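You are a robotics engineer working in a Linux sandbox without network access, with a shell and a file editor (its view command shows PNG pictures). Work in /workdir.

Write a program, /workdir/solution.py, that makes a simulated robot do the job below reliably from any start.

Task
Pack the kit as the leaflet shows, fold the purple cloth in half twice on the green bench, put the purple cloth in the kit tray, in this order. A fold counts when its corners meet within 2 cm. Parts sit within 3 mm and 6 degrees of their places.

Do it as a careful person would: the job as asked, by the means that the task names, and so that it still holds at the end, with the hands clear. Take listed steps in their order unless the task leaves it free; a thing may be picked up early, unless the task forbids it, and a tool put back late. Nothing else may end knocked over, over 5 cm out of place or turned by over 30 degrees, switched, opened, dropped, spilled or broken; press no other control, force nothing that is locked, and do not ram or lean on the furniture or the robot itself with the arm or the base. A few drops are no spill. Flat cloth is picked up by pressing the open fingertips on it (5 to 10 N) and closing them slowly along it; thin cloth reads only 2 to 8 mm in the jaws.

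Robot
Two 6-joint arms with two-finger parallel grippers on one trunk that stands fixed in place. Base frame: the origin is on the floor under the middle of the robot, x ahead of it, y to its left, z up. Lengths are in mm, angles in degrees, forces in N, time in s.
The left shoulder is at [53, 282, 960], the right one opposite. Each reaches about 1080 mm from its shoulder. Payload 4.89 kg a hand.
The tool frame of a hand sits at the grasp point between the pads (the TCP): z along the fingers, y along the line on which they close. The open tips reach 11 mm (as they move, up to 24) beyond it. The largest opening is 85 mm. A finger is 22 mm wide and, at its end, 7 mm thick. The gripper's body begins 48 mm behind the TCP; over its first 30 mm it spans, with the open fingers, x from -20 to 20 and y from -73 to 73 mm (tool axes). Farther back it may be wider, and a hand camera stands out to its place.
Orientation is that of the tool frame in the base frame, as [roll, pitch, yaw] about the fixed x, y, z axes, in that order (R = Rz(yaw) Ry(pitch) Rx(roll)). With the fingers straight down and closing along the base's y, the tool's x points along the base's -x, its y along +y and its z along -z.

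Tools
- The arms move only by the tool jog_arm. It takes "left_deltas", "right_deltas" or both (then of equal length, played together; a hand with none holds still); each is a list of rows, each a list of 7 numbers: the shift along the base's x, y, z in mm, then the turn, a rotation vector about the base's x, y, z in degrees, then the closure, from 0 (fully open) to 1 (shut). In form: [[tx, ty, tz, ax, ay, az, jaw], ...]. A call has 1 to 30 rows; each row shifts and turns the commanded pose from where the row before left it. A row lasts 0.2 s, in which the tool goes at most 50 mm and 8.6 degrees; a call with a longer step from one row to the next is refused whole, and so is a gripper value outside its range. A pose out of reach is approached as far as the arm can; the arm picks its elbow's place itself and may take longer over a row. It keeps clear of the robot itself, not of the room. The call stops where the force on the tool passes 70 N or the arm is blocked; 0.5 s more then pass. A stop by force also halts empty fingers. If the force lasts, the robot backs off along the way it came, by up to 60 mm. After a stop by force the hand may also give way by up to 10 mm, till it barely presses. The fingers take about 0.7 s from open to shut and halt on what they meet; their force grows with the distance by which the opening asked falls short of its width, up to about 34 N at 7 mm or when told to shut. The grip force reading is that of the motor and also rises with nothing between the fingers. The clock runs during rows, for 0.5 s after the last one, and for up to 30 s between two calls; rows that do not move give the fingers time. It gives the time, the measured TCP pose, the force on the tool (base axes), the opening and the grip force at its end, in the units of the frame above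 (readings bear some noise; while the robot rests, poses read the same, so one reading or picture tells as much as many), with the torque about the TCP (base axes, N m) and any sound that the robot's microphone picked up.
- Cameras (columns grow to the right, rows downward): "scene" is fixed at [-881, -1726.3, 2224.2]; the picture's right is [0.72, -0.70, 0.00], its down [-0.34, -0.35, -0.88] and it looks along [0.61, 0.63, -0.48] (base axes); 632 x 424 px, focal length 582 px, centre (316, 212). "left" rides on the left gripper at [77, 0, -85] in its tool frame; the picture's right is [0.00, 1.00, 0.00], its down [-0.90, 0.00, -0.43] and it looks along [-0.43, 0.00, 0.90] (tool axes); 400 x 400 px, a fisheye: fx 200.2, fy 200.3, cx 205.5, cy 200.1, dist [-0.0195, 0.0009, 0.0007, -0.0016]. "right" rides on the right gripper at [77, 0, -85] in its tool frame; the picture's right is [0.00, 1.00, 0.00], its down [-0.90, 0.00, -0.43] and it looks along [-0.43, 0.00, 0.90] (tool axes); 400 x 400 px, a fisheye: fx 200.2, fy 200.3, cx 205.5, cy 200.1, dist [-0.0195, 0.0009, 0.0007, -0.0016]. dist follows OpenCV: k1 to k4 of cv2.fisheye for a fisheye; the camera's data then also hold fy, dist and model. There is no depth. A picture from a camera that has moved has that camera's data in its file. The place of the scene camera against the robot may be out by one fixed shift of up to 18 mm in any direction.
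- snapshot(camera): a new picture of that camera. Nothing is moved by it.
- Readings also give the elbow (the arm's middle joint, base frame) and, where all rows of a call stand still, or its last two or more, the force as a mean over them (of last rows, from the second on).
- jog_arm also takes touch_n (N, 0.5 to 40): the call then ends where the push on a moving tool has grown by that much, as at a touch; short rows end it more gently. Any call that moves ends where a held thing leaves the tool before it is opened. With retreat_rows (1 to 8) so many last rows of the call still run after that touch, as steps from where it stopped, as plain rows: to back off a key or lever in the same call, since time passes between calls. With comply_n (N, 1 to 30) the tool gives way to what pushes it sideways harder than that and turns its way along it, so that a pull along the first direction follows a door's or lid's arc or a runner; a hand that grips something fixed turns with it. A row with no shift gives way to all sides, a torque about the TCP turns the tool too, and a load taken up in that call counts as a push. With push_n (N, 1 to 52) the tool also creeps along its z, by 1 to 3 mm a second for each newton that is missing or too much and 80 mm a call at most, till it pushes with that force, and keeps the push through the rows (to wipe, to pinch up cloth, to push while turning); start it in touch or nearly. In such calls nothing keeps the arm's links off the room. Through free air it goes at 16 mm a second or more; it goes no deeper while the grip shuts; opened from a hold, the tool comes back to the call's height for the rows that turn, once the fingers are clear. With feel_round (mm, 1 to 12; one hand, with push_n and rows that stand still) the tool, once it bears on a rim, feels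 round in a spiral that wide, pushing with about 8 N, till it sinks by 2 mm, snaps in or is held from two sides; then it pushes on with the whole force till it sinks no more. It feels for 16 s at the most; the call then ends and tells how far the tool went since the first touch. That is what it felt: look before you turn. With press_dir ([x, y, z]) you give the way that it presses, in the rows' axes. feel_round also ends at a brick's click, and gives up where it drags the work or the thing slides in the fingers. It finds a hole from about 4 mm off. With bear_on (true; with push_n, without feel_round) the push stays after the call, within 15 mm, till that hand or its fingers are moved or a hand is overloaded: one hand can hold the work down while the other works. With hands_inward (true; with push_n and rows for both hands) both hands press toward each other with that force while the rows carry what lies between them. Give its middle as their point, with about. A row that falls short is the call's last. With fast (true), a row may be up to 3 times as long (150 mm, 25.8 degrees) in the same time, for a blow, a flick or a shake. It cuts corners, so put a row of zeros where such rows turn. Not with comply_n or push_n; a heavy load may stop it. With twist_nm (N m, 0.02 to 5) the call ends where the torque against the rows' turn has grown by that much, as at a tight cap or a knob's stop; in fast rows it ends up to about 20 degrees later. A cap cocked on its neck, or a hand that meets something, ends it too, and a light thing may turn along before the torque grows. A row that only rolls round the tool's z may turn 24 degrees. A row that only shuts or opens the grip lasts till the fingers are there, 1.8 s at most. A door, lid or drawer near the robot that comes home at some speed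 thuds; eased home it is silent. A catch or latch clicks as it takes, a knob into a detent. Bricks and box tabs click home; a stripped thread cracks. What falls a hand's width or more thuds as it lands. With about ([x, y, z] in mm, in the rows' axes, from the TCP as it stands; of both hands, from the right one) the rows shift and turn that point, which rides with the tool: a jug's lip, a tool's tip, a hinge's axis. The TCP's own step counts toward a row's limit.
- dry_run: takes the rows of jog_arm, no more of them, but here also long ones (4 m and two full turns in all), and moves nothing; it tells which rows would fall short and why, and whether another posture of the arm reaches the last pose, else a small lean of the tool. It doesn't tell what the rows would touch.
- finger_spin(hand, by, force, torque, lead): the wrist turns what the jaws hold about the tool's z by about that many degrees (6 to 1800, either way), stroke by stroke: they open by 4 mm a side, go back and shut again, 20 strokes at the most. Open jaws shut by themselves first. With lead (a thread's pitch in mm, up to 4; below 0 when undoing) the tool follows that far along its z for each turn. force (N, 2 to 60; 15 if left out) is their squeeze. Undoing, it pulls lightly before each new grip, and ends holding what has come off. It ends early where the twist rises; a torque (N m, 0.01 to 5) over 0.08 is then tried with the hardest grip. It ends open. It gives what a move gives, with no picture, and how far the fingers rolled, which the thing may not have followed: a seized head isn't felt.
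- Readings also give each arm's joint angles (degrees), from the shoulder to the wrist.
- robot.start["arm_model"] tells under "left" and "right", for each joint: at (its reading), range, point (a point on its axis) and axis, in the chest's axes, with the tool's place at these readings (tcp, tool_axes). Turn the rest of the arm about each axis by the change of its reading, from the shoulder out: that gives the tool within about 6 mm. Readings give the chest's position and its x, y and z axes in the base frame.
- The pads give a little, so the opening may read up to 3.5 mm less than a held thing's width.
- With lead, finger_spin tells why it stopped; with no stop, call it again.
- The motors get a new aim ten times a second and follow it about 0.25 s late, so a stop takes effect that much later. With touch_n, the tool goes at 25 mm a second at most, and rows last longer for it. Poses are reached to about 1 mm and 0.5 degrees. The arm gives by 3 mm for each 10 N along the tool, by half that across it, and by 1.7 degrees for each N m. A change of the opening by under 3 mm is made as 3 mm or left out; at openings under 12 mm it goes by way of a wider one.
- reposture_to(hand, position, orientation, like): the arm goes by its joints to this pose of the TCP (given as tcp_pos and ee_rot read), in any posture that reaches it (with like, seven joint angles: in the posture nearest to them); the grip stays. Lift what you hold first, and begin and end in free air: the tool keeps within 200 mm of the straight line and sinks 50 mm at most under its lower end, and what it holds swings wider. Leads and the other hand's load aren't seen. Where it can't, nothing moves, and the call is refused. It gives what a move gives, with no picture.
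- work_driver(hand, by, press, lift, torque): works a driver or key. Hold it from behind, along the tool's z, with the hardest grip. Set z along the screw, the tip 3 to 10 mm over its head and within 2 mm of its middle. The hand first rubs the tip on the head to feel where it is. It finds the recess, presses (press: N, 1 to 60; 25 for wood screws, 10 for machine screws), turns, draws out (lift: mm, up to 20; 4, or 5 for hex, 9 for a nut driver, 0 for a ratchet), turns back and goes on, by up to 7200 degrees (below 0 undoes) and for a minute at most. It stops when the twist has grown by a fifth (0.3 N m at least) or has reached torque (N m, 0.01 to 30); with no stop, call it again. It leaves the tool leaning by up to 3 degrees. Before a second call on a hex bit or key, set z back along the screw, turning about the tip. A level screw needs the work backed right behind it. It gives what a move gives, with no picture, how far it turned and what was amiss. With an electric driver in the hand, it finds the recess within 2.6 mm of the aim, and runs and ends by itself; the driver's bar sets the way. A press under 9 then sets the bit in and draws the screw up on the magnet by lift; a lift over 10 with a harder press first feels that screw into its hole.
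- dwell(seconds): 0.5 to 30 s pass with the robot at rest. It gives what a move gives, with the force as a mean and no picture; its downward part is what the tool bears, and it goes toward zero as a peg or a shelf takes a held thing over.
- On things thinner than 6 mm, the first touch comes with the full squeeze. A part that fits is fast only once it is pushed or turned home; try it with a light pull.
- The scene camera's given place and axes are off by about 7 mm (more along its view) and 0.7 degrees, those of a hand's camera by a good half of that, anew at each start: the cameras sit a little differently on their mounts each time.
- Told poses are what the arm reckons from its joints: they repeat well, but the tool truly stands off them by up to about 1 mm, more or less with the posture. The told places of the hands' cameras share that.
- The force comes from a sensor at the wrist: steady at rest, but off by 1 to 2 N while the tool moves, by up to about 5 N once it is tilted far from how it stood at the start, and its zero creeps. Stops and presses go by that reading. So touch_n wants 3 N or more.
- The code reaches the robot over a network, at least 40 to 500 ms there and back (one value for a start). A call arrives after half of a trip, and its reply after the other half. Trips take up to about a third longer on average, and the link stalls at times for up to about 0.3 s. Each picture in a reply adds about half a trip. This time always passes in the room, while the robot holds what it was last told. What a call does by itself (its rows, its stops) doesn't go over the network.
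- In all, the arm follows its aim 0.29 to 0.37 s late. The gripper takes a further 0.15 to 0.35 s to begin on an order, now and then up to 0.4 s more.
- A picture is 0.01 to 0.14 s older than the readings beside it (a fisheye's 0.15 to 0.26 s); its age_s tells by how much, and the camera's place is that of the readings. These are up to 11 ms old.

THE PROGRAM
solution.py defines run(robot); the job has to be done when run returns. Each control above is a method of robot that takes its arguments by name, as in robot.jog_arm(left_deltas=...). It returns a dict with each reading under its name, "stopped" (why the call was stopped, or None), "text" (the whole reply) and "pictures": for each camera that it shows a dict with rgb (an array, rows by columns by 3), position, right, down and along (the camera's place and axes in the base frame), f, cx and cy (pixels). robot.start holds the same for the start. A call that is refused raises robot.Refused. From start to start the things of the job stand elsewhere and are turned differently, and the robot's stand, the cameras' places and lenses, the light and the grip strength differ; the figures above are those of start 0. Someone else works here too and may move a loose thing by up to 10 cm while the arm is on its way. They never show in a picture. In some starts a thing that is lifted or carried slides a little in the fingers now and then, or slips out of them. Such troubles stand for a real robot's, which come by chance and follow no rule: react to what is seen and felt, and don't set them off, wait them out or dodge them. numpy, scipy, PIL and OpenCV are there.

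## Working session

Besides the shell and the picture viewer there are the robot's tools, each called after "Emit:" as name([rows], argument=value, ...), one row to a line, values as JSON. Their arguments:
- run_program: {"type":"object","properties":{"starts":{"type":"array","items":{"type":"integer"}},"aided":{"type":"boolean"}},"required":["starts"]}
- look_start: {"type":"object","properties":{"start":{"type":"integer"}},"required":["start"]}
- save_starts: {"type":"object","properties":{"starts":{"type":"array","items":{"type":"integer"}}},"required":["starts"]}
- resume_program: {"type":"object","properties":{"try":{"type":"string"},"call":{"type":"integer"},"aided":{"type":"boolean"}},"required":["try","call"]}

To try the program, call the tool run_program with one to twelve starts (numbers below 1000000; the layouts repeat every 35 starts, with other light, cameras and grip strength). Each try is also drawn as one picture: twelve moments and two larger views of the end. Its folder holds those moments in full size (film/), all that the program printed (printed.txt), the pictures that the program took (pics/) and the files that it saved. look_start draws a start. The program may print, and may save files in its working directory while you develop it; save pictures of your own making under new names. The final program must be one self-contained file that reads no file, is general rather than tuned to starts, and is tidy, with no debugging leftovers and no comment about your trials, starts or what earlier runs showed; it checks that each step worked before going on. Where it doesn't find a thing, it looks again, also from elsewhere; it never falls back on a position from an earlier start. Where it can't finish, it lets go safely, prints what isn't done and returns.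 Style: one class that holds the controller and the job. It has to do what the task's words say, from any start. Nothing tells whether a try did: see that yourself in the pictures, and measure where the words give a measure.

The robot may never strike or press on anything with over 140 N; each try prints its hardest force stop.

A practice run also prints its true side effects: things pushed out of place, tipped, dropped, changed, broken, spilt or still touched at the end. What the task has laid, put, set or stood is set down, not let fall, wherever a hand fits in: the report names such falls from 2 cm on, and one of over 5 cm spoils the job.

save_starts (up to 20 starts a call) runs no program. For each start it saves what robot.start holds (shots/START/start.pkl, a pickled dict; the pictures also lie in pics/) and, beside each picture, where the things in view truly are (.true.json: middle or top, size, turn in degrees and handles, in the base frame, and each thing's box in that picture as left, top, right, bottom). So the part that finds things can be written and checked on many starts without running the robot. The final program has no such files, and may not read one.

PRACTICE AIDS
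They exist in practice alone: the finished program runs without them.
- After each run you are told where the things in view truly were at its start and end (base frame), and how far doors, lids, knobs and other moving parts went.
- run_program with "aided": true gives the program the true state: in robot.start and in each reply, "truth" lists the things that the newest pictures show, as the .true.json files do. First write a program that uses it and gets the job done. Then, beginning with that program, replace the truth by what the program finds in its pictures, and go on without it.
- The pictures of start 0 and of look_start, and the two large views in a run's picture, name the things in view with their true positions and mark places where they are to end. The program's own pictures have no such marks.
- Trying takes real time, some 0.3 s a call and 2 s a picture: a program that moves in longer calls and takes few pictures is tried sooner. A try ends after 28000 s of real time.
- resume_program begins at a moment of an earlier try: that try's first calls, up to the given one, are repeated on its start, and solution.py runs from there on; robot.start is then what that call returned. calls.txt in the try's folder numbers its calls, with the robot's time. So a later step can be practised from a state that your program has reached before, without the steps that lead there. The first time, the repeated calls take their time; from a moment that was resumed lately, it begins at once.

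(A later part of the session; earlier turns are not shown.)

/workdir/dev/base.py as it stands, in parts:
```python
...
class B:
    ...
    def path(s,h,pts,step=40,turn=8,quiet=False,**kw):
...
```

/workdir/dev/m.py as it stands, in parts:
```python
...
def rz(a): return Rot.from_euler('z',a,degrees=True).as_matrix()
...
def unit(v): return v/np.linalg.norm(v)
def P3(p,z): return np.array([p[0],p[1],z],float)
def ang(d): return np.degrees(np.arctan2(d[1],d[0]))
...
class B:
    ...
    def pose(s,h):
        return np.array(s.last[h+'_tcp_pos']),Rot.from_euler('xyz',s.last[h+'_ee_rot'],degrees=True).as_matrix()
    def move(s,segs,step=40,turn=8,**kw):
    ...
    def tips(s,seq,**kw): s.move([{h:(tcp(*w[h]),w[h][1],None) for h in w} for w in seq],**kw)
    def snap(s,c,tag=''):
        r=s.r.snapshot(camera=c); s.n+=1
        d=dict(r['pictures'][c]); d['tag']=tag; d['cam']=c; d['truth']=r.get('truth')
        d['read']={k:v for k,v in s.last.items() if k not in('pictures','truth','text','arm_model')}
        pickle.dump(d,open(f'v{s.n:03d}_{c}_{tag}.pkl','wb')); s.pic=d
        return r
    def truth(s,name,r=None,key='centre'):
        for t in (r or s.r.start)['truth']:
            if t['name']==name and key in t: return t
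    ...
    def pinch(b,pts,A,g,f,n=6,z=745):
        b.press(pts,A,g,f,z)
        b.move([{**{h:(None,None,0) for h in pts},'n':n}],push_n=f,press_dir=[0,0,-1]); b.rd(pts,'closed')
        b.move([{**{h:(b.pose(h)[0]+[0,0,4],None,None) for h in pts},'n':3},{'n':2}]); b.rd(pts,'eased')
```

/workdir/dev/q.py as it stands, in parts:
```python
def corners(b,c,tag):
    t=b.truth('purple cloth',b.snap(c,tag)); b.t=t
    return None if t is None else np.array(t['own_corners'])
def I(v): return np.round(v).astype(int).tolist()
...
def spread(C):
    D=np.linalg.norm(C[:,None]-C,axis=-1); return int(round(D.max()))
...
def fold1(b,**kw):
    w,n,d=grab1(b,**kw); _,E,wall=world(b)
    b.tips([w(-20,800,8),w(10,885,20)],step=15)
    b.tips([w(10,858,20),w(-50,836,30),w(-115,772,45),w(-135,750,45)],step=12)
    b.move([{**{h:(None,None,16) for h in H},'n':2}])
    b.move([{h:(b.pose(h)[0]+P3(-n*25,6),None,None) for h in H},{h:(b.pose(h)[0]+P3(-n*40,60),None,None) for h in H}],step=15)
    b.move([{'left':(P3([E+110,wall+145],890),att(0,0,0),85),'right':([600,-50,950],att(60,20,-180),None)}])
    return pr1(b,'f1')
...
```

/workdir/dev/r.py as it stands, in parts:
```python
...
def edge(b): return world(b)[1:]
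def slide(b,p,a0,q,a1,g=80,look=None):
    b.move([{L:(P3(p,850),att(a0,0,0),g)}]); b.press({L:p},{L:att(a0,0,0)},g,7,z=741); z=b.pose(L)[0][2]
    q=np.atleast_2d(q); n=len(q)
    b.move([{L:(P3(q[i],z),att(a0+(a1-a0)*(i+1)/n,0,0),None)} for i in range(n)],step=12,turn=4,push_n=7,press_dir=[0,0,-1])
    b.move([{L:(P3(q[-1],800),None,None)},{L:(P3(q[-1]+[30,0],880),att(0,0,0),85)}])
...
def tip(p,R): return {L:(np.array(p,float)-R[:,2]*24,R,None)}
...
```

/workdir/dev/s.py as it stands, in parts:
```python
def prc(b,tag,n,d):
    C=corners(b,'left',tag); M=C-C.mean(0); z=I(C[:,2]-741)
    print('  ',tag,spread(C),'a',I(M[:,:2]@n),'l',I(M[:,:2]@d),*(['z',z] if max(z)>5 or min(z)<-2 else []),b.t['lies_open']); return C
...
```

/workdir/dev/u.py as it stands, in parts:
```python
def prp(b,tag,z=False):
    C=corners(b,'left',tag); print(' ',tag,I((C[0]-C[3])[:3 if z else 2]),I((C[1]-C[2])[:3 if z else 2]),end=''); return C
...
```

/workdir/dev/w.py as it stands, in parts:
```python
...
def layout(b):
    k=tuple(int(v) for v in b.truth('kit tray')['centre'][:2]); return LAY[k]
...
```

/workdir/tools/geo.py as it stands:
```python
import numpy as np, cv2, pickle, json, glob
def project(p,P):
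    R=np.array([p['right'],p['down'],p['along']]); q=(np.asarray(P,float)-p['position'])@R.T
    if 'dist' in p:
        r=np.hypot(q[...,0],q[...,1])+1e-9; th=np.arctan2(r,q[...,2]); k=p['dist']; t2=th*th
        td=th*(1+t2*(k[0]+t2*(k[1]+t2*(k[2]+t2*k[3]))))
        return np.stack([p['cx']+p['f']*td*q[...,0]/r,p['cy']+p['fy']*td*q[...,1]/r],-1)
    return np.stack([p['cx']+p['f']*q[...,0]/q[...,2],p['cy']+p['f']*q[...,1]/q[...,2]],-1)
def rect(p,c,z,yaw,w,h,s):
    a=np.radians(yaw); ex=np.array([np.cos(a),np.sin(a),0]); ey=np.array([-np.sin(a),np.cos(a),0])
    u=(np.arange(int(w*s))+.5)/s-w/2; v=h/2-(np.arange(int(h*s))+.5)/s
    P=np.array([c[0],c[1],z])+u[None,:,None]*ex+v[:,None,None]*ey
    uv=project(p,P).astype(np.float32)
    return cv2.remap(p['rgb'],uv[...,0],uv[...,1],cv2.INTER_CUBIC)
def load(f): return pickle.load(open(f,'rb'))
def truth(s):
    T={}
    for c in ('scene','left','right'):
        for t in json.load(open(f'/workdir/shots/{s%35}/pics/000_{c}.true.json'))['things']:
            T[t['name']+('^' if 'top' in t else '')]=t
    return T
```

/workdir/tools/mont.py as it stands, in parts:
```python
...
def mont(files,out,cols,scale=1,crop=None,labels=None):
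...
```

```bash
cd /workdir; cat > tools/kin.py <<'EOF'
import numpy as np, pickle
from scipy.spatial.transform import Rotation as Rot
from scipy.optimize import least_squares
S=pickle.load(open('/workdir/shots/0/start.pkl','rb'))
J=[0,1,3,4,5,6]
def fk(h,q):
    m=S['arm_model'][h]; p=np.array(m['tcp'],float); R=np.array(m['tool_axes'],float).T
    for k,i in reversed(list(enumerate(J))):
        a=np.array(m['axis'][i]); o=np.array(m['point'][i]); T=Rot.from_rotvec(a/np.linalg.norm(a)*(q[k]-m['at'][i]),degrees=True).as_matrix()
        p=o+T@(p-o); R=T@R
    return p+[0,0,960],R
def home(h): return np.array(S['arm_model'][h]['at'])[J]
def ikn(h,p,R,q0):
    def r(q):
        a,b=fk(h,q); return np.r_[a-p,300*Rot.from_matrix(b@R.T).as_rotvec()]
    s=least_squares(r,q0,method='lm'); return s.x,np.linalg.norm(s.fun)
def follow(h,poses,q=None):
    q=home(h) if q is None else q; out=[]
    for p,R in poses:
        p0,R0=fk(h,q); w=Rot.from_matrix(R@R0.T).as_rotvec(); n=int(max(np.linalg.norm(w)/.25,np.linalg.norm(p-p0)/60))+1
        for t in np.linspace(0,1,n+1)[1:]: q,e=ikn(h,p0+(p-p0)*t,Rot.from_rotvec(w*t).as_matrix()@R0,q)
        out.append((q.copy(),e))
    return out
def turn(a,d): return Rot.from_rotvec(np.asarray(a,float)*d,degrees=True).as_matrix()
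def att(toward,lean,roll=0): return turn([0,0,1],toward)@turn([0,-1,0],lean)@turn([0,0,1],roll)@np.diag([-1.,1,-1])
EOF
cat > tmp/k1.py <<'EOF'
import sys; sys.path[:0]=['/workdir/tools']
from kin import *
np.set_printoptions(suppress=True,linewidth=150)
for E,y in ((592,280),(642,360)):
  for h,sg in (('left',-1),('right',1)):
    yy=y-sg*50
    # roll sense: flip axis is +y (o: -z -> -x -> +z -> +x is a positive turn about +y)
    for r0 in (0,180,-180):
        ps=[(np.array([600,-sg*300,1000.]),att(0,0,r0/2))]
        ps.append((np.array([E-10,yy,705.]),att(sg*45,55,r0)))
        for k,(x,z) in enumerate(((E-30,800),(E+80,860),(E+200,765))):
            ps.append((np.array([x,yy,z],float),att(sg*(45+3*k),55-3.3*(k+1),r0-sg*90*(k+1))))
        o=follow(h,ps)
        print(E,h,r0,*[ (q[3:].round().astype(int).tolist(),int(q[2]),round(e)) for q,e in o[1:]])
R=att(45,55,0); R2=att(45,55,-10); print(Rot.from_matrix(R2@R.T).as_rotvec(degrees=True))
EOF
python tmp/k1.py
```

```text
592 left 0 ([216, 38, -62], 135, 0) ([199, 41, 26], 143, 0) ([175, 46, 120], 124, 0) ([171, 49, 211], 100, 0)
592 left 180 ([216, 38, 118], 135, 0) ([199, 41, 206], 143, 0) ([175, 46, 300], 124, 0) ([171, 49, 391], 100, 0)
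592 left -180 ([216, 38, -242], 135, 0) ([199, 41, -154], 143, 0) ([175, 46, -60], 124, 0) ([171, 49, 31], 100, 0)
592 right 0 ([209, 87, -2], 85, 0) ([200, 88, 88], 92, 0) ([180, 81, 172], 78, 0) ([168, 75, 255], 52, 0)
592 right 180 ([209, 87, -182], 85, 0) ([200, 88, -92], 92, 0) ([180, 81, -8], 78, 0) ([168, 75, 75], 52, 0)
592 right -180 ([209, 87, 178], 85, 0) ([200, 88, 268], 92, 0) ([180, 81, 352], 78, 0) ([168, 75, 435], 52, 0)
642 left 0 ([197, 36, -71], 127, 0) ([181, 40, 17], 134, 0) ([163, 44, 112], 114, 0) ([159, 47, 204], 89, 0)
642 left 180 ([197, 36, 109], 127, 0) ([181, 40, 197], 134, 0) ([163, 44, 292], 114, 0) ([159, 47, 384], 89, 0)
642 left -180 ([197, 36, -251], 127, 0) ([181, 40, -163], 134, 0) ([163, 44, -68], 114, 0) ([159, 47, 24], 89, 0)
642 right 0 ([195, 89, -1], 64, 0) ([187, 89, 90], 72, 0) ([168, 83, 173], 54, 0) ([141, 77, 257], 0, 6)
642 right 180 ([196, 89, -181], 64, 0) ([187, 89, -90], 72, 0) ([167, 83, -7], 54, 0) ([141, 77, 77], 0, 6)
642 right -180 ([196, 89, 179], 64, 0) ([187, 89, 270], 72, 0) ([167, 83, 353], 54, 0) ([141, 77, 437], 0, 6)
[ 5.79227965  5.79227965 -5.73576436]
```

```bash
cd /workdir; cat > dev/v.py <<'EOF'
SG={'left':-1,'right':1}
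def side_y(b):
    E,wall=edge(b); return min(wall+150,-420+np.sqrt(1040**2-(E+120)**2)+48)
def over(b,C,oh):
    E,wall=edge(b); p=C[:,:2].mean(0); d=unit((C[0]+C[3]-C[1]-C[2])[:2]); n=np.array([d[1],-d[0]]); m=p-n*62; yc=side_y(b)
    slide(b,m,ang(n)-90,[[E+135,wall+160],[E+135,wall+150],[E+135,yc]],0,g=80); C=prp(b,'spun')
    near,far=(C[0]+C[3])[:2]/2,(C[1]+C[2])[:2]/2; n=unit(far-near); d=np.array([-n[1],n[0]]); m=near+n*(oh+25)-d*66
    slide(b,m,ang(n),[E+25,yc],0,g=80); C=prp(b,'over',1); print(' at',I(C[0]-[E,yc,740]),I(C[3]-[E,yc,740])); return C
def hatt(h,br,lean,roll): return att(SG[h]*br,lean,(0 if h=='left' else -180)-SG[h]*roll)
def side(b,C,br,lean,g,bite,r0=12):
    E,wall=edge(b); k=(C[0]+C[3])/2; zt=min(max(C[0,2],C[3,2])+3,691); ys={'left':k[1]-bite,'right':k[1]-132+bite}; x=min(k[0],E-4)-3
    A={h:hatt(h,br,lean,r0 if h=='right' else 0) for h in H}
    def w(back,dy,gap): return {h:(np.array([x,ys[h]-SG[h]*dy,zt])-A[h][:,2]*(24+back),A[h],gap) for h in H}
    b.move([{'left':([E-30,ys['left']+120,860],hatt('left',br,25,0),g),'right':([E-60,ys['right']-160,880],hatt('right',br,30,r0),g)},w(70,20,g)],step=30)
    b.move([w(25,14,g),w(-4,0,g)],step=10,touch_n=8); b.r.dwell(seconds=.5); b.snap('right','under'); b.snap(L,'under')
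    b.move([{**w(0,0,0),'n':6},{'n':3}]); b.snap('right','took'); print('  took',[b.last[h+'_finger_gap'] for h in H],[b.last[h+'_contact_force'] for h in H],end=''); C=prp(b,'took',1)
    return ys,zt,x,C
def flip2(b,C,ys,zt,br,lean,bite,rl,rr,zr,hgt=.85):
    E,wall=edge(b); far=(C[1]+C[2])/2; xc=far[0]-130; R=120; out=740-zt+3; mid=(ys['left']+ys['right'])/2
    def w(x,z,roll,u,sq=0):
        return {h:tip([x,ys[h]+SG[h]*sq,z if h=='left' else max(z,741+zr*(u>.5))],hatt(h,br+(55-br)*u,lean+(45-lean)*u,min(max(roll,12),rl if h=='left' else rr)))[L] for h in H}
    b.move([w(E-8-out*.6,740-out*.65,45,0,2),w(E-out,748,90,0,4)],step=12); prp(b,'out')
    for th in (30,60,90,120,145):
        b.move([w(xc-R*np.cos(np.radians(th))*(1 if th<90 else .95),745+hgt*R*np.sin(np.radians(th)),90+th,th/180,7)],step=12)
        if th==90: b.snap('scene','arc'); b.snap('right','arc'); prp(b,'arc',1)
    b.move([w(far[0]-16,778,270,1,3)],step=10); C=prp(b,'near',1); far=(C[1]+C[2])/2; e=far-(C[0]+C[3])/2; print(' e',I(e))
    for h in H: ys[h]+=e[1]
    b.move([w(far[0]-16+e[0]-3,758,270,1,2)],step=8); b.snap('right','laid'); b.snap('scene','laid'); X,Y=np.eye(2); prc(b,'laid',X,Y)
    b.move([{**{h:(None,None,14) for h in H},'n':3}])
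    b.move([{h:(b.pose(h)[0]+[4,-SG[h]*22,10],None,None) for h in H},{h:(b.pose(h)[0]+[0,-SG[h]*40,60],None,None) for h in H}],step=8)
    b.move([{'left':([E+100,mid+60,880],hatt('left',30,20,100),None),'right':([600,-50,950],att(60,20,-270),None)},{'left':([E+150,mid,880],att(0,0,0),85)}]); return prc(b,'f2',X,Y)
EOF
cat > dev/c24.py <<'EOF'
def run(robot):
    b=B(robot); k=layout(b)
    oh,br,lean,g,bite,rl,rr,zr={21:(60,45,55,46,20,230,260,20),22:(70,45,55,46,20,230,230,20),10:(80,45,55,50,24,230,260,20),14:(65,40,58,50,22,200,230,20),6:(65,45,55,40,16,230,260,42),25:(70,45,58,46,20,230,260,20)}[k]
    C=fold1(b,dx=(6.5,-2)); C=over(b,C,oh); ys,zt,x,C=side(b,C,br,lean,g,bite); flip2(b,C,ys,zt,br,lean,bite,rl,rr,zr)
EOF
cat dev/m.py dev/w.py dev/q.py dev/r.py dev/s.py dev/u.py dev/v.py dev/c24.py > solution.py; python -m py_compile solution.py
```

```text
(no output)
```

Emit:
run_program(starts=[21,22,10,14,6], aided=true)

```text
start 21: the program ran to its end; ended at 121 s after 59 calls; force stops 0; side effects: none; picture: runs/034_start21/film.png
truly, at the start (base frame, mm): kit tray middle [772.0, 56.0, 769.0], turned -94.0 degrees; short black spool middle [687.0, -272.0, 766.0], turned 71.0 degrees; short red spool middle [807.0, -346.0, 766.0], turned 11.0 degrees; short teal spool middle [834.0, -208.0, 766.0], turned 9.0 degrees; short purple spool middle [638.0, -180.0, 766.0], turned 80.0 degrees; short white spool middle [645.0, -344.0, 766.0], turned -116.0 degrees; yellow bead tube middle [753.0, -266.0, 768.0], turned -42.0 degrees; pink bead tube middle [795.0, -103.0, 768.0], turned -164.0 degrees; blue bead tube middle [888.0, -270.0, 768.0], turned 97.0 degrees; orange bead tube middle [848.0, -114.0, 768.0], turned 116.0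 degrees; green bead tube middle [749.0, -113.0, 768.0], turned 20.0 degrees; purple cloth middle [789.0, 372.0, 741.0], its own corners [[635.0, 491.0, 741.0], [666.0, 233.0, 741.0], [929.0, 259.0, 741.0], [898.0, 516.0, 741.0]], 100% lying open; green bench top [875.0, 260.0, 740.0], turned -90.0 degrees; kit tray top [713.0, 61.0, 745.0], turned -94.0 degrees
truly, at the end (base frame, mm): kit tray middle [772.0, 56.0, 769.0], turned -94.0 degrees; short black spool middle [687.0, -272.0, 766.0], turned 71.0 degrees; short red spool middle [807.0, -346.0, 766.0], turned 11.0 degrees; short teal spool middle [834.0, -208.0, 766.0], turned 9.0 degrees; short purple spool middle [638.0, -180.0, 766.0], turned 80.0 degrees; short white spool middle [645.0, -344.0, 766.0], turned -116.0 degrees; yellow bead tube middle [753.0, -266.0, 768.0], turned -42.0 degrees; pink bead tube middle [795.0, -103.0, 768.0], turned -164.0 degrees; blue bead tube middle [888.0, -270.0, 768.0], turned 97.0 degrees; orange bead tube middle [848.0, -114.0, 768.0], turned 116.0 degrees; green bead tube middle [749.0, -113.0, 768.0], turned 20.0 degrees; purple cloth middle [671.0, 362.0, 736.0], its own corners [[590.0, 422.0, 672.0], [789.0, 428.0, 741.0], [794.0, 425.0, 741.0], [585.0, 418.0, 684.0]], 45% lying open; green bench top [875.0, 260.0, 740.0], turned -90.0 degrees; kit tray top [713.0, 61.0, 745.0], turned -94.0 degrees
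lean 20 bite [5, 7] [-113, -115, 108, 108] [2.0, 1.6]
   f1 [4, 6, -1] [3, 5, 0]
  spun [-7, 4] [-5, 3]  over [5, 4, -12] [-5, 3, 0] at [-2, 64, -68] [-7, 60, -56]
REACH ['right hand out of reach, approached as far as the arm can']
REACH ['right hand out of reach, approached as far as the arm can']
REACH ['right hand out of reach, approached as far as the arm can']
  took [39.4, 40.2] [[-0.8, 0.3, 0.0], [-0.7, -1.1, -0.5]]  took [5, 4, -12] [-5, 3, 0]REACH ['right hand out of reach, approached as far as the arm can']
  out [5, 4] [-5, 3]REACH ['right hand out of reach, approached as far as the arm can']
REACH ['right hand out of reach, approached as far as the arm can']
REACH ['right hand out of reach, approached as far as the arm can']
  arc [5, 4, -12] [-5, 3, 0]  near [5, 4, -12] [-5, 3, 0] e [204, 6, 63]
REACH ['right hand out of reach, approached as far as the arm can']
   laid 217 a [-100, 100, 104, -104] l [-1, 5, 2, -5] z [-69, 0, 0, -57] 0.45
   f2 217 a [-100, 100, 104, -104] l [-1, 5, 2, -5] z [-69, 0, 0, -57] 0.45

start 22: the program ran to its end; ended at 113 s after 58 calls; force stops 0; side effects: none; picture: runs/034_start22/film.png
truly, at the start (base frame, mm): kit tray middle [789.0, 42.0, 769.0], turned -92.0 degrees; short black spool middle [701.0, -171.0, 766.0], turned -118.0 degrees; short red spool middle [790.0, -185.0, 766.0], turned -44.0 degrees; short teal spool middle [885.0, -313.0, 766.0], turned 133.0 degrees; short purple spool middle [740.0, -249.0, 766.0], turned 4.0 degrees; short white spool middle [827.0, -249.0, 766.0], turned 83.0 degrees; yellow bead tube middle [772.0, -314.0, 768.0], turned -156.0 degrees; pink bead tube middle [708.0, -324.0, 768.0], turned -134.0 degrees; blue bead tube middle [913.0,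 -121.0, 768.0], turned 41.0 degrees; orange bead tube middle [800.0, -116.0, 768.0], turned -177.0 degrees; green bead tube middle [888.0, -185.0, 768.0], turned -43.0 degrees; purple cloth middle [814.0, 339.0, 741.0], its own corners [[677.0, 478.0, 741.0], [675.0, 218.0, 741.0], [938.0, 209.0, 741.0], [942.0, 468.0, 741.0]], 100% lying open; green bench top [875.0, 260.0, 740.0], turned -90.0 degrees; kit tray top [730.0, 44.0, 745.0], turned -92.0 degrees
truly, at the end (base frame, mm): kit tray middle [789.0, 42.0, 769.0], turned -92.0 degrees; short black spool middle [701.0, -171.0, 766.0], turned -118.0 degrees; short red spool middle [790.0, -185.0, 766.0], turned -44.0 degrees; short teal spool middle [885.0, -313.0, 766.0], turned 133.0 degrees; short purple spool middle [740.0, -249.0, 766.0], turned 4.0 degrees; short white spool middle [827.0, -249.0, 766.0], turned 83.0 degrees; yellow bead tube middle [772.0, -314.0, 768.0], turned -156.0 degrees; pink bead tube middle [708.0, -324.0, 768.0], turned -134.0 degrees; blue bead tube middle [913.0, -121.0, 768.0], turned 41.0 degrees; orange bead tube middle [800.0, -116.0, 768.0], turned -177.0 degrees; green bead tube middle [888.0, -185.0, 768.0], turned -43.0 degrees; purple cloth middle [664.0, 344.0, 731.0], its own corners [[599.0, 409.0, 661.0], [780.0, 409.0, 741.0], [782.0, 405.0, 741.0], [594.0, 399.0, 668.0]], 42% lying open; green bench top [875.0, 260.0, 740.0], turned -90.0 degrees; kit tray top [730.0, 44.0, 745.0], turned -92.0 degrees
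lean 14 bite [9, 2] [-116, -113, 111, 107] [2.0, 1.6]
   f1 [4, 5, -1] [5, 3, 0]
  spun [-6, 4] [-3, 4]  over [4, 10, -7] [-2, 4, 0] at [5, 68, -79] [1, 58, -72]
REACH ['right hand out of reach, approached as far as the arm can']
REACH ['right hand out of reach, approached as far as the arm can']
REACH ['right hand out of reach, approached as far as the arm can']
  took [39.6, 39.3] [[-2.0, 0.8, 2.1], [0.0, 1.6, 0.7]]  took [5, 10, -7] [-2, 4, 0]REACH ['right hand out of reach, approached as far as the arm can']
  out [5, 10] [-2, 4]REACH ['right hand out of reach, approached as far as the arm can']
REACH ['right hand out of reach, approached as far as the arm can']
REACH ['right hand out of reach, approached as far as the arm can']
  arc [5, 10, -7] [-2, 4, 0]  near [5, 10, -7] [-2, 4, 0] e [184, 3, 76]
REACH ['right hand out of reach, approached as far as the arm can']
   laid 202 a [-90, 91, 93, -95] l [4, 4, 0, -6] z [-80, 0, 0, -73] 0.42
   f2 202 a [-90, 91, 93, -95] l [4, 4, 0, -6] z [-80, 0, 0, -73] 0.42

start 10: the program ran to its end; ended at 106 s after 59 calls; force stops 0; side effects: none; picture: runs/034_start10/film.png
truly, at the start (base frame, mm): kit tray middle [791.0, 38.0, 769.0], turned -93.0 degrees; short black spool middle [895.0, -338.0, 766.0], turned 108.0 degrees; short red spool middle [867.0, -175.0, 766.0], turned 143.0 degrees; short teal spool middle [695.0, -344.0, 766.0], turned 77.0 degrees; short purple spool middle [648.0, -268.0, 766.0], turned 132.0 degrees; short white spool middle [841.0, -240.0, 766.0], turned 33.0 degrees; yellow bead tube middle [751.0, -342.0, 768.0], turned 59.0 degrees; pink bead tube middle [799.0, -136.0, 768.0], turned 101.0 degrees; blue bead tube middle [728.0, -138.0, 768.0], turned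 -158.0 degrees; orange bead tube middle [622.0, -151.0, 768.0], turned 170.0 degrees; green bead tube middle [780.0, -206.0, 768.0], turned 111.0 degrees; purple cloth middle [824.0, 363.0, 741.0], its own corners [[697.0, 511.0, 741.0], [677.0, 252.0, 741.0], [939.0, 225.0, 741.0], [960.0, 484.0, 741.0]], 100% lying open; green bench top [875.0, 260.0, 740.0], turned -90.0 degrees; kit tray top [732.0, 41.0, 745.0], turned -93.0 degrees
truly, at the end (base frame, mm): kit tray middle [791.0, 38.0, 769.0], turned -93.0 degrees; short black spool middle [895.0, -338.0, 766.0], turned 108.0 degrees; short red spool middle [867.0, -175.0, 766.0], turned 143.0 degrees; short teal spool middle [695.0, -344.0, 766.0], turned 77.0 degrees; short purple spool middle [648.0, -268.0, 766.0], turned 132.0 degrees; short white spool middle [841.0, -240.0, 766.0], turned 33.0 degrees; yellow bead tube middle [751.0, -342.0, 768.0], turned 59.0 degrees; pink bead tube middle [799.0, -136.0, 768.0], turned 101.0 degrees; blue bead tube middle [728.0, -138.0, 768.0], turned -158.0 degrees; orange bead tube middle [622.0, -151.0, 768.0], turned 170.0 degrees; green bead tube middle [780.0, -206.0, 768.0], turned 111.0 degrees; purple cloth middle [655.0, 341.0, 727.0], its own corners [[607.0, 408.0, 648.0], [766.0, 404.0, 741.0], [769.0, 400.0, 741.0], [597.0, 398.0, 654.0]], 37% lying open; green bench top [875.0, 260.0, 740.0], turned -90.0 degrees; kit tray top [732.0, 41.0, 745.0], turned -93.0 degrees
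lean 14 bite [7, 4] [-114, -112, 108, 108] [1.7, 2.0]
   f1 [4, 6, -1] [5, 4, 0]
  spun [-6, 5] [-4, 4]  over [11, 10, -6] [-3, 4, 0] at [17, 69, -92] [6, 59, -86]
REACH ['right hand out of reach, approached as far as the arm can']
REACH ['right hand out of reach, approached as far as the arm can']
REACH ['right hand out of reach, approached as far as the arm can']
  took [43.2, 43.2] [[-0.3, 0.3, 1.8], [1.3, -1.0, 0.5]]  took [10, 10, -6] [-3, 4, 0]REACH ['right hand out of reach, approached as far as the arm can']
  out [10, 10] [-3, 4]REACH ['right hand out of reach, approached as far as the arm can']
REACH ['right hand out of reach, approached as far as the arm can']
REACH ['right hand out of reach, approached as far as the arm can']
  arc [10, 10, -6] [-3, 4, 0]  near [10, 10, -6] [-3, 4, 0] e [166, -1, 90]
REACH ['right hand out of reach, approached as far as the arm can']
   laid 193 a [-78, 81, 84, -88] l [6, 2, -2, -4] z [-93, 0, 0, -87] 0.37
   f2 193 a [-78, 81, 84, -88] l [6, 2, -2, -4] z [-93, 0, 0, -87] 0.37

start 14: the program ran to its end; ended at 100 s after 58 calls; force stops 0; side effects: none; picture: runs/034_start14/film.png
truly, at the start (base frame, mm): kit tray middle [772.0, 44.0, 769.0], turned -100.0 degrees; short black spool middle [847.0, -203.0, 766.0], turned 176.0 degrees; short red spool middle [694.0, -265.0, 766.0], turned 50.0 degrees; short teal spool middle [904.0, -302.0, 766.0], turned -45.0 degrees; short purple spool middle [842.0, -143.0, 766.0], turned -133.0 degrees; short white spool middle [654.0, -327.0, 766.0], turned 8.0 degrees; yellow bead tube middle [749.0, -264.0, 768.0], turned 109.0 degrees; pink bead tube middle [798.0, -281.0, 768.0], turned -26.0 degrees; blue bead tube middle [760.0, -161.0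, 768.0], turned -152.0 degrees; orange bead tube middle [675.0, -194.0, 768.0], turned 180.0 degrees; green bead tube middle [748.0, -218.0, 768.0], turned -75.0 degrees; purple cloth middle [783.0, 332.0, 741.0], its own corners [[637.0, 463.0, 741.0], [650.0, 203.0, 741.0], [914.0, 210.0, 741.0], [902.0, 470.0, 741.0]], 100% lying open; green bench top [875.0, 260.0, 740.0], turned -90.0 degrees; kit tray top [714.0, 54.0, 745.0], turned -100.0 degrees
truly, at the end (base frame, mm): kit tray middle [772.0, 44.0, 769.0], turned -100.0 degrees; short black spool middle [847.0, -203.0, 766.0], turned 176.0 degrees; short red spool middle [694.0, -265.0, 766.0], turned 50.0 degrees; short teal spool middle [904.0, -302.0, 766.0], turned -45.0 degrees; short purple spool middle [842.0, -143.0, 766.0], turned -133.0 degrees; short white spool middle [654.0, -327.0, 766.0], turned 8.0 degrees; yellow bead tube middle [749.0, -264.0, 768.0], turned 109.0 degrees; pink bead tube middle [798.0, -281.0, 768.0], turned -26.0 degrees; blue bead tube middle [760.0, -161.0, 768.0], turned -152.0 degrees; orange bead tube middle [675.0, -194.0, 768.0], turned 180.0 degrees; green bead tube middle [748.0, -218.0, 768.0], turned -75.0 degrees; purple cloth middle [667.0, 359.0, 734.0], its own corners [[593.0, 420.0, 668.0], [784.0, 424.0, 741.0], [790.0, 419.0, 741.0], [588.0, 416.0, 679.0]], 43% lying open; green bench top [875.0, 260.0, 740.0], turned -90.0 degrees; kit tray top [714.0, 54.0, 745.0], turned -100.0 degrees
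lean 18 bite [8, 11] [-116, -115, 104, 108] [1.9, 1.6]
   f1 [3, 7, -1] [5, 6, 0]
  spun [-8, 3] [-7, 5]  over [5, 4, -11] [-6, 5, 0] at [1, 64, -72] [-4, 60, -61]
REACH ['right hand out of reach, approached as far as the arm can']
REACH ['right hand out of reach, approached as far as the arm can']
REACH ['right hand out of reach, approached as far as the arm can']
  took [43.5, 44.2] [[-0.4, 0.5, -0.8], [1.3, -0.1, 0.4]]  took [5, 4, -11] [-6, 5, 0]REACH ['right hand out of reach, approached as far as the arm can']
  out [5, 4] [-6, 5]REACH ['right hand out of reach, approached as far as the arm can']
REACH ['right hand out of reach, approached as far as the arm can']
REACH ['right hand out of reach, approached as far as the arm can']
  arc [5, 4, -11] [-6, 5, 0]  near [5, 4, -11] [-6, 5, 0] e [196, 4, 68]
REACH ['right hand out of reach, approached as far as the arm can']
   laid 211 a [-96, 95, 101, -101] l [0, 4, -1, -4] z [-73, 0, 0, -62] 0.43
   f2 211 a [-96, 95, 101, -101] l [0, 4, -1, -4] z [-73, 0, 0, -62] 0.43

start 6: the program ran to its end; ended at 113 s after 59 calls; force stops 0; side effects: none; picture: runs/034_start6/film.png
truly, at the start (base frame, mm): kit tray middle [830.0, 59.0, 769.0], turned -89.0 degrees; short black spool middle [931.0, -146.0, 766.0], turned 156.0 degrees; short red spool middle [837.0, -202.0, 766.0], turned 90.0 degrees; short teal spool middle [833.0, -123.0, 766.0], turned -69.0 degrees; short purple spool middle [706.0, -272.0, 766.0], turned 120.0 degrees; short white spool middle [929.0, -294.0, 766.0], turned -123.0 degrees; yellow bead tube middle [694.0, -192.0, 768.0], turned 175.0 degrees; pink bead tube middle [945.0, -220.0, 768.0], turned -1.0 degrees; blue bead tube middle [753.0, -367.0,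 768.0], turned 132.0 degrees; orange bead tube middle [704.0, -147.0, 768.0], turned 87.0 degrees; green bead tube middle [764.0, -269.0, 768.0], turned -136.0 degrees; purple cloth middle [851.0, 364.0, 741.0], its own corners [[701.0, 489.0, 741.0], [724.0, 231.0, 741.0], [986.0, 245.0, 741.0], [966.0, 504.0, 741.0]], 100% lying open; green bench top [925.0, 260.0, 740.0], turned -90.0 degrees; kit tray top [771.0, 58.0, 745.0], turned -89.0 degrees
truly, at the end (base frame, mm): kit tray middle [830.0, 59.0, 769.0], turned -89.0 degrees; short black spool middle [931.0, -146.0, 766.0], turned 156.0 degrees; short red spool middle [837.0, -202.0, 766.0], turned 90.0 degrees; short teal spool middle [833.0, -123.0, 766.0], turned -69.0 degrees; short purple spool middle [706.0, -272.0, 766.0], turned 120.0 degrees; short white spool middle [929.0, -294.0, 766.0], turned -123.0 degrees; yellow bead tube middle [694.0, -192.0, 768.0], turned 175.0 degrees; pink bead tube middle [945.0, -220.0, 768.0], turned -1.0 degrees; blue bead tube middle [753.0, -367.0, 768.0], turned 132.0 degrees; orange bead tube middle [704.0, -147.0, 768.0], turned 87.0 degrees; green bead tube middle [764.0, -269.0, 768.0], turned -136.0 degrees; purple cloth middle [718.0, 340.0, 734.0], its own corners [[641.0, 400.0, 668.0], [834.0, 405.0, 741.0], [842.0, 400.0, 741.0], [638.0, 396.0, 680.0]], 44% lying open; green bench top [925.0, 260.0, 740.0], turned -90.0 degrees; kit tray top [771.0, 58.0, 745.0], turned -89.0 degrees
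lean 34 bite [8, 8] [-116, -113, 105, 108] [1.7, 1.7]
   f1 [4, 9, -1] [5, 8, 1]
  spun [-10, 4] [-8, 5]  over [3, 4, -12] [-8, 5, 0] at [-1, 64, -72] [-4, 60, -60]
REACH ['right hand out of reach, approached as far as the arm can']
REACH ['right hand out of reach, approached as far as the arm can']
REACH ['right hand out of reach, approached as far as the arm can']
  took [34.8, 34.1] [[-0.1, -0.5, 0.0], [-1.3, 0.0, 1.3]]  took [3, 4, -12] [-8, 5, 0]REACH ['right hand out of reach, approached as far as the arm can']
  out [3, 4] [-8, 5]REACH ['right hand out of reach, approached as far as the arm can']
REACH ['right hand out of reach, approached as far as the arm can']
REACH ['right hand out of reach, approached as far as the arm can']
  arc [3, 4, -12] [-8, 5, 0]  near [3, 4, -12] [-8, 5, 0] e [198, 4, 67]
REACH ['right hand out of reach, approached as far as the arm can']
   laid 214 a [-98, 95, 103, -101] l [0, 5, 0, -4] z [-73, 0, 0, -61] 0.44
   f2 214 a [-98, 95, 103, -101] l [0, 5, 0, -4] z [-73, 0, 0, -61] 0.44
```

```bash
cd /workdir; for s in 21 22 10 14 6; do grep -n snapshot runs/034_start$s/calls.txt | sed -n 4,5p | cut -c1-80; done
sed -i "s|    b.move(\[{'left':(\[E-30,ys\['left'\]+120,860\]|    b.move([{'right':([560,-50,950],att(60,20,r),None)} for r in (-60,60)]+[{'left':([E-30,ys['left']+120,860]|" dev/v.py
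cat > dev/c25.py <<'EOF'
def edge(b): return b.E,0
def run(robot):
    b=B(robot); C=corners(b,L,'over'); b.E=592. if C[0,0]<620 else 642.; k=int(round(740-C[0,2]))
    br,lean,g,bite,rl,rr,zr=(45,55,46,20,230,260,20)
    ys,zt,x,C=side(b,C,br,lean,g,bite); flip2(b,C,ys,zt,br,lean,bite,rl,rr,zr)
EOF
cat dev/m.py dev/w.py dev/q.py dev/r.py dev/s.py dev/u.py dev/v.py dev/c25.py > solution.py; python -m py_compile solution.py; grep -n "for r in" dev/v.py | cut -c1-150
```

```text
24:24 64.5 s snapshot
30:30 75.1 s snapshot
24:24 61.7 s snapshot
30:30 73.2 s snapshot
24:24 57.3 s snapshot
30:30 67.3 s snapshot
24:24 54.3 s snapshot
30:30 65.1 s snapshot
24:24 63.1 s snapshot
30:30 73.2 s snapshot
14:    b.move([{'right':([560,-50,950],att(60,20,r),None)} for r in (-60,60)]+[{'left':([E-30,ys['left']+120,860],hatt('left',br,25,0),g),'right':([E-
```

Emit:
resume_program(try="034_start21", call=30, aided=true)

```text
start 21: the program ran to its end; ended at 133 s after 31 calls; force stops 0; side effects: none; picture: runs/035_start21/film.png
truly, at the start (base frame, mm): kit tray middle [772.0, 56.0, 769.0], turned -94.0 degrees; short black spool middle [687.0, -272.0, 766.0], turned 71.0 degrees; short red spool middle [807.0, -346.0, 766.0], turned 11.0 degrees; short teal spool middle [834.0, -208.0, 766.0], turned 9.0 degrees; short purple spool middle [638.0, -180.0, 766.0], turned 80.0 degrees; short white spool middle [645.0, -344.0, 766.0], turned -116.0 degrees; yellow bead tube middle [753.0, -266.0, 768.0], turned -42.0 degrees; pink bead tube middle [795.0, -103.0, 768.0], turned -164.0 degrees; blue bead tube middle [888.0, -270.0, 768.0], turned 97.0 degrees; orange bead tube middle [848.0, -114.0, 768.0], turned 116.0 degrees; green bead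 tube middle [749.0, -113.0, 768.0], turned 20.0 degrees; purple cloth middle [789.0, 372.0, 741.0], its own corners [[635.0, 491.0, 741.0], [666.0, 233.0, 741.0], [929.0, 259.0, 741.0], [898.0, 516.0, 741.0]], 100% lying open; green bench top [875.0, 260.0, 740.0], turned -90.0 degrees; kit tray top [713.0, 61.0, 745.0], turned -94.0 degrees
truly, at the end (base frame, mm): kit tray middle [772.0, 56.0, 769.0], turned -94.0 degrees; short black spool middle [687.0, -272.0, 766.0], turned 71.0 degrees; short red spool middle [807.0, -346.0, 766.0], turned 11.0 degrees; short teal spool middle [834.0, -208.0, 766.0], turned 9.0 degrees; short purple spool middle [638.0, -180.0, 766.0], turned 80.0 degrees; short white spool middle [645.0, -344.0, 766.0], turned -116.0 degrees; yellow bead tube middle [753.0, -266.0, 768.0], turned -42.0 degrees; pink bead tube middle [795.0, -103.0, 768.0], turned -164.0 degrees; blue bead tube middle [888.0, -270.0, 768.0], turned 97.0 degrees; orange bead tube middle [848.0, -114.0, 768.0], turned 116.0 degrees; green bead tube middle [749.0, -113.0, 768.0], turned 20.0 degrees; purple cloth middle [650.0, 414.0, 747.0], its own corners [[716.0, 469.0, 750.0], [698.0, 477.0, 741.0], [699.0, 479.0, 742.0], [699.0, 467.0, 754.0]], 26% lying open; green bench top [875.0, 260.0, 740.0], turned -90.0 degrees; kit tray top [713.0, 61.0, 745.0], turned -94.0 degrees
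  took [2.0, 2.0] [[-0.8, -2.3, -0.5], [-0.1, 1.8, -1.1]]  took [-2, 2, -10] [-5, 3, 0]  out [-7, -11] [0, -1]  arc [6, -8, 7] [0, -1, -1]  near [13, -1, 3] [-1, -2, -1] e [-33, 44, -52]
   laid 44 a [5, 1, 2, -7] l [-14, 13, 15, -13] z [34, 0, 1, 30] 0.24
   f2 22 a [13, -5, -4, -4] l [-4, 4, 6, -6] z [9, 0, 1, 13] 0.26
```

```bash
cd /workdir; cat > tools/va.py <<'EOF'
import sys,glob; sys.path[:0]=['/workdir/tools']
from geo import *; from mont import mont
# va.py dir cols scale [tags] : all pictures of a try
ims=[];labs=[]
for f in sorted(glob.glob(f'/workdir/runs/{sys.argv[1]}/v*.pkl')):
    if sys.argv[4:] and not any(t in f for t in sys.argv[4:]): continue
    p=load(f); im=p['rgb']
    if p['cam']=='scene':
        c=project(p,[680,330,780]).astype(int); im=cv2.resize(im[c[1]-45:c[1]+45,c[0]-45:c[0]+45],(400,400),interpolation=cv2.INTER_CUBIC)
    ims.append(im); labs.append(f.split('/')[-1][1:-4])
mont(ims,'/workdir/tmp/a.png',int(sys.argv[2]),float(sys.argv[3]),labels=labs)
EOF
python tools/va.py 035_start21 4 0.7
```

```text
(no output)
```

View /workdir/tmp/a.png

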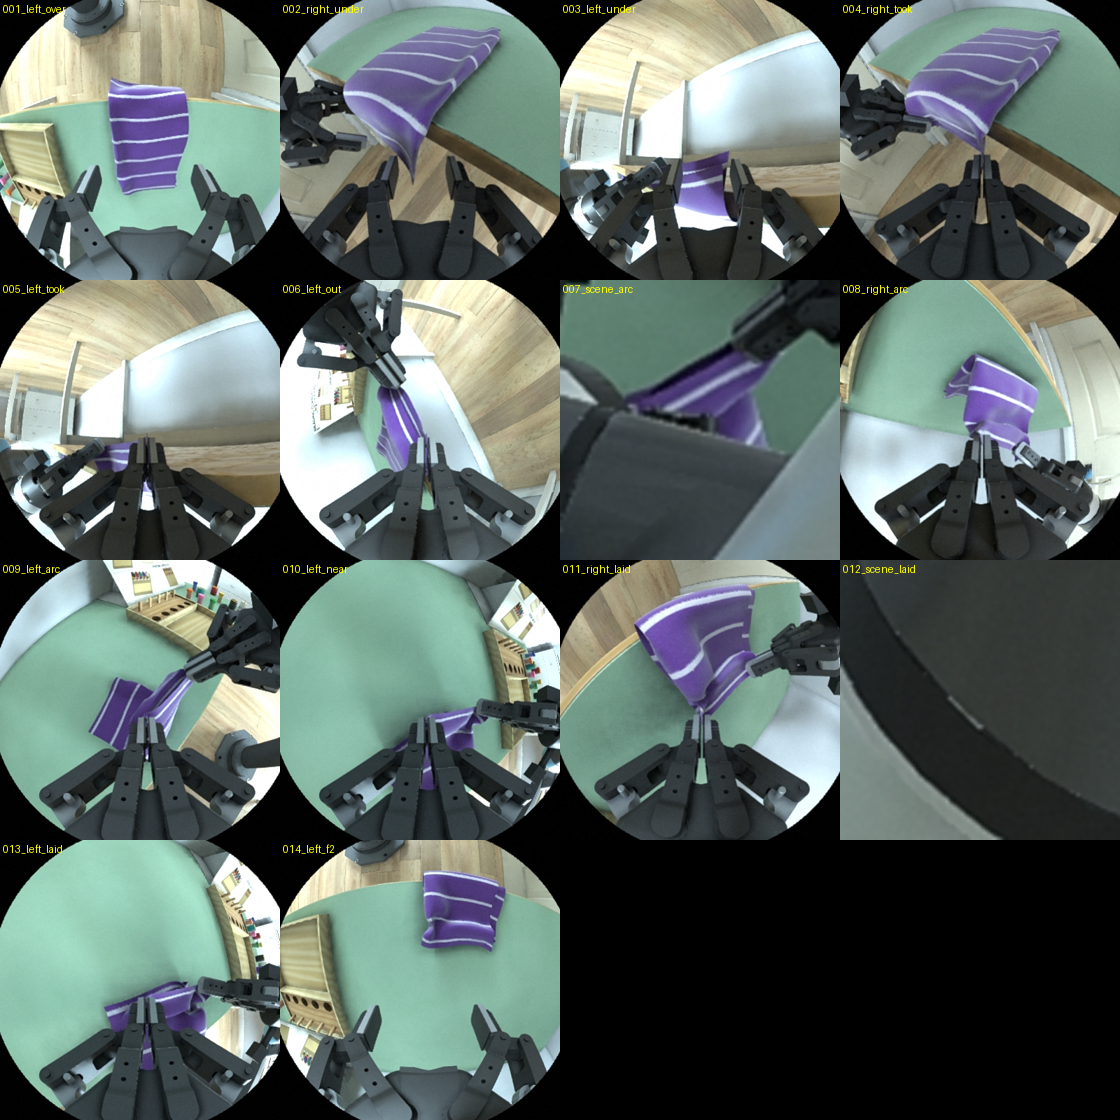

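```bash
cd /workdir; cat > tools/tg.py <<'EOF'
import sys,glob; sys.path[:0]=['/workdir/tools']
from geo import *
from scipy.spatial.transform import Rotation as Rot
I=lambda v:np.round(v).astype(int).tolist()
for d in sys.argv[1:]:
  for f in sorted(glob.glob(f'/workdir/runs/{d}/v*_left_*.pkl')):
    p=load(f); t=[t for t in p['truth'] if t['name']=='purple cloth']
    if not t: continue
    C=np.array(t[0]['own_corners']); r=p['read']; R=Rot.from_euler('xyz',r['left_ee_rot'],degrees=True).as_matrix(); T=np.array(r['left_tcp_pos'])
    print(p['tag'].ljust(6),'tip',I(T+24*R[:,2]),'C0',I((C[0]-T)@R),'C3',I((C[3]-T)@R),'far',I((C[1]+C[2])/2),'j6',r['left_joint angles'][-1],r['right_joint angles'][-1],r['left_contact_force'])
EOF
python tools/tg.py 035_start21
```

```text
over   tip [646, 358, 853] C0 [56, 64, 204] C3 [61, 60, 192] far [792, 426, 741] j6 -7.5 139.1 [-0.2, -0.2, -0.2]
under  tip [586, 398, 685] C0 [19, 20, 20] C3 [9, 14, 13] far [792, 426, 741] j6 -80.5 -167.0 [-12.2, 5.1, 4.8]
took   tip [586, 398, 686] C0 [20, 0, 12] C3 [11, 0, 9] far [788, 428, 741] j6 -81.0 -167.8 [-0.8, -2.3, -0.5]
out    tip [535, 390, 748] C0 [20, 0, 13] C3 [8, 0, 9] far [753, 448, 742] j6 -0.7 -88.1 [-0.6, -19.6, -0.7]
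arc    tip [658, 394, 847] C0 [19, 1, 12] C3 [7, 0, 9] far [744, 450, 742] j6 102.4 -6.4 [-0.5, -28.1, -0.4]
near   tip [772, 398, 779] C0 [18, 0, 12] C3 [5, 0, 9] far [744, 451, 742] j6 154.2 65.0 [-0.9, -4.5, 0.3]
laid   tip [692, 442, 758] C0 [18, 0, 12] C3 [6, 0, 9] far [700, 478, 742] j6 143.5 69.6 [0.6, -5.0, 0.9]
f2     tip [743, 354, 857] C0 [27, 114, 131] C3 [44, 112, 127] far [698, 478, 742] j6 -5.7 -130.1 [0.0, 0.3, -0.3]
```

```bash
cd /workdir; python - <<'EOF'
s=open('dev/v.py').read()
s=s[:s.index('def side(b')]
s+='''def side(b,C,br,lean,g,bite,r0):
    E,wall=edge(b); k=(C[0]+C[3])/2; zt=min(k[2]+8,691); ys={'left':k[1]-bite,'right':k[1]-132+bite}; x=E-7
    A={h:hatt(h,br,lean,r0) for h in H}
    def w(back,dy,gap): return {h:(np.array([x,ys[h]-SG[h]*dy,zt])-A[h][:,2]*(24+back),A[h],gap) for h in H}
    b.move([{'right':([560,-50,950],att(60,20,r),None)} for r in (-60,60)]+[{'left':([E-30,ys['left']+120,860],hatt('left',br,25,0),g),'right':([E-60,ys['right']-160,880],hatt('right',br,30,r0),g)},w(70,20,g)],step=30)
    b.move([w(25,10,g),w(-3,0,g)],step=10,touch_n=8); F=[I(b.last[h+'_contact_force']) for h in H]; b.r.dwell(seconds=.5); b.snap('right','under')
    b.move([{**w(0,0,0),'n':6},{'n':3}]); print('  took',[b.last[h+'_finger_gap'] for h in H],F,end=''); C=prp(b,'took',1)
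    p,R=b.pose(L); print(' in tool',I((C[0]-p)@R),I((C[3]-p)@R))
    return ys,zt,x,C
def flip2(b,C,ys,zt,br,lean,rl,rr,zr,sq,wd,r0):
    E,wall=edge(b); far0=far=(C[1]+C[2])/2; xc=far[0]-130; mid=(ys['left']+ys['right'])/2
    def w(x,z,roll,u,sq=0):
        return {h:tip([x,ys[h]+SG[h]*sq,z if h=='left' else max(z,741+zr*(u>.5))],hatt(h,br+(55-br)*u,lean+(48-lean)*u,min(roll,rl if h=='left' else rr)))[L] for h in H}
    F=[]
    for seg in ([w(E-22,zt+8,r0+20,0,sq*.5),w(E-30,735,90,0,sq)],[w(E-22,775,135,.1,sq),w(E+15,815,165,.25,sq)],[w(xc,838,185,.5,sq)]):
        b.move(seg,step=12); F.append(I(b.last['left_contact_force'][1]))
    b.snap('right','arc'); C=prp(b,'arc',1); far=(C[1]+C[2])/2; print(' Fy',F,'far moved',I(far-far0))
    for h in H: ys[h]+=far[1]-(ys['left']+20) if h=='right' else 0
    ys['left']=far[1]-20
    b.move([w(xc+65,805,215,.8,sq*.8),w(far[0]-22,772,270,1,sq*.4),w(far[0]-15,754,270,1,2)],step=10); b.snap('right','laid'); X,Y=np.eye(2); prc(b,'laid',X,Y); print('   F',[I(b.last[h+'_contact_force']) for h in H],'far moved',I(np.mean(b.t['own_corners'][1:3],0)-far))
    b.move([{**{h:(None,None,14) for h in H},'n':3}])
    b.move([{h:(b.pose(h)[0]+[wd[0],-SG[h]*wd[1],wd[2]],None,None) for h in H},{h:(b.pose(h)[0]+[wd[0],-SG[h]*(wd[1]+20),60],None,None) for h in H}],step=8)
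    b.move([{'left':([E+100,mid+60,880],hatt('left',30,20,100),None),'right':([600,-50,950],att(60,20,-90),None)},{'left':([E+150,mid,880],att(0,0,0),85)}]); return prc(b,'f2',X,Y)
def hop2(b,C,g,way,off,f=9):
    k=C[:,:2].mean(0); c=np.array(b.t['centre'][:2]); a0=0 if way=='y' else -90; A=att(a0,0,0); X,Y=np.eye(2)
    p=k-66+np.array(off)
    b.pinch({L:p},{L:A},g,f,n=12,z=747); print('   hop',g,way,off,'gap',b.last['left_finger_gap'])
    t=b.truth('kit tray',b.snap('scene','s'),key='top') or b.tray; yaw=(t['yaw']+180)%180-90; c=np.array(t['top'][:2]); q=c+rz(yaw)[:2,:2]@off; A2=att(a0+yaw,0,0)
    b.tips([{L:(P3(p,800),A)},{L:(P3(p,875),A)}],step=12); prc(b,'hang',X,Y)
    b.tips([{L:(P3(q,875),A2)}],step=20); b.tips([{L:(P3(q,759),A2)}],step=10)
    b.move([{L:(None,None,None),'n':5}],push_n=5,press_dir=[0,0,-1])
    b.move([{L:(None,None,g),'n':14}],push_n=5,press_dir=[0,0,-1]); r=b.pose(L)[0]
    b.move([{L:(r+[0,0,40],None,None)},{L:(P3(c+[30,0],880),att(0,0,0),85)}],step=20); prc(b,'f3',X,Y); print('   in tray',I(np.array(b.t['centre'][:2])-c),b.t['top_z'])
'''
open('dev/v.py','w').write(s)
EOF
cat > dev/c26.py <<'EOF'
def run(robot):
    b=B(robot); k=layout(b); b.tray=b.truth('kit tray',key='top')
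    dx,oh,bite,sq,wd,zr,hp={21:((4,-4),58,20,14,(10,20,6),20,(70,'y',(20,15))),22:((6,-7),58,22,14,(18,14,6),20,(70,'x',(15,20))),10:((7,-9),58,24,18,(4,24,4),20,(85,'y',(20,10))),14:((4,-4),64,20,18,(10,20,6),45,(70,'y',(35,20))),6:((6,-7),58,20,14,(18,14,6),45,(85,'x',(10,20))),25:((7,-9),58,24,14,(10,20,6),45,(70,'y',(0,0)))}[k]
    C=fold1(b,dx=dx); C=over(b,C,oh); ys,zt,x,C=side(b,C,45,60,46,bite,25); C=flip2(b,C,ys,zt,45,60,246,260,zr,sq,wd,25)
    if spread(C)<50: hop2(b,C,*hp)
EOF
cat dev/m.py dev/w.py dev/q.py dev/r.py dev/s.py dev/u.py dev/v.py dev/c26.py > solution.py; python -m py_compile solution.py
```

```text
(no output)
```

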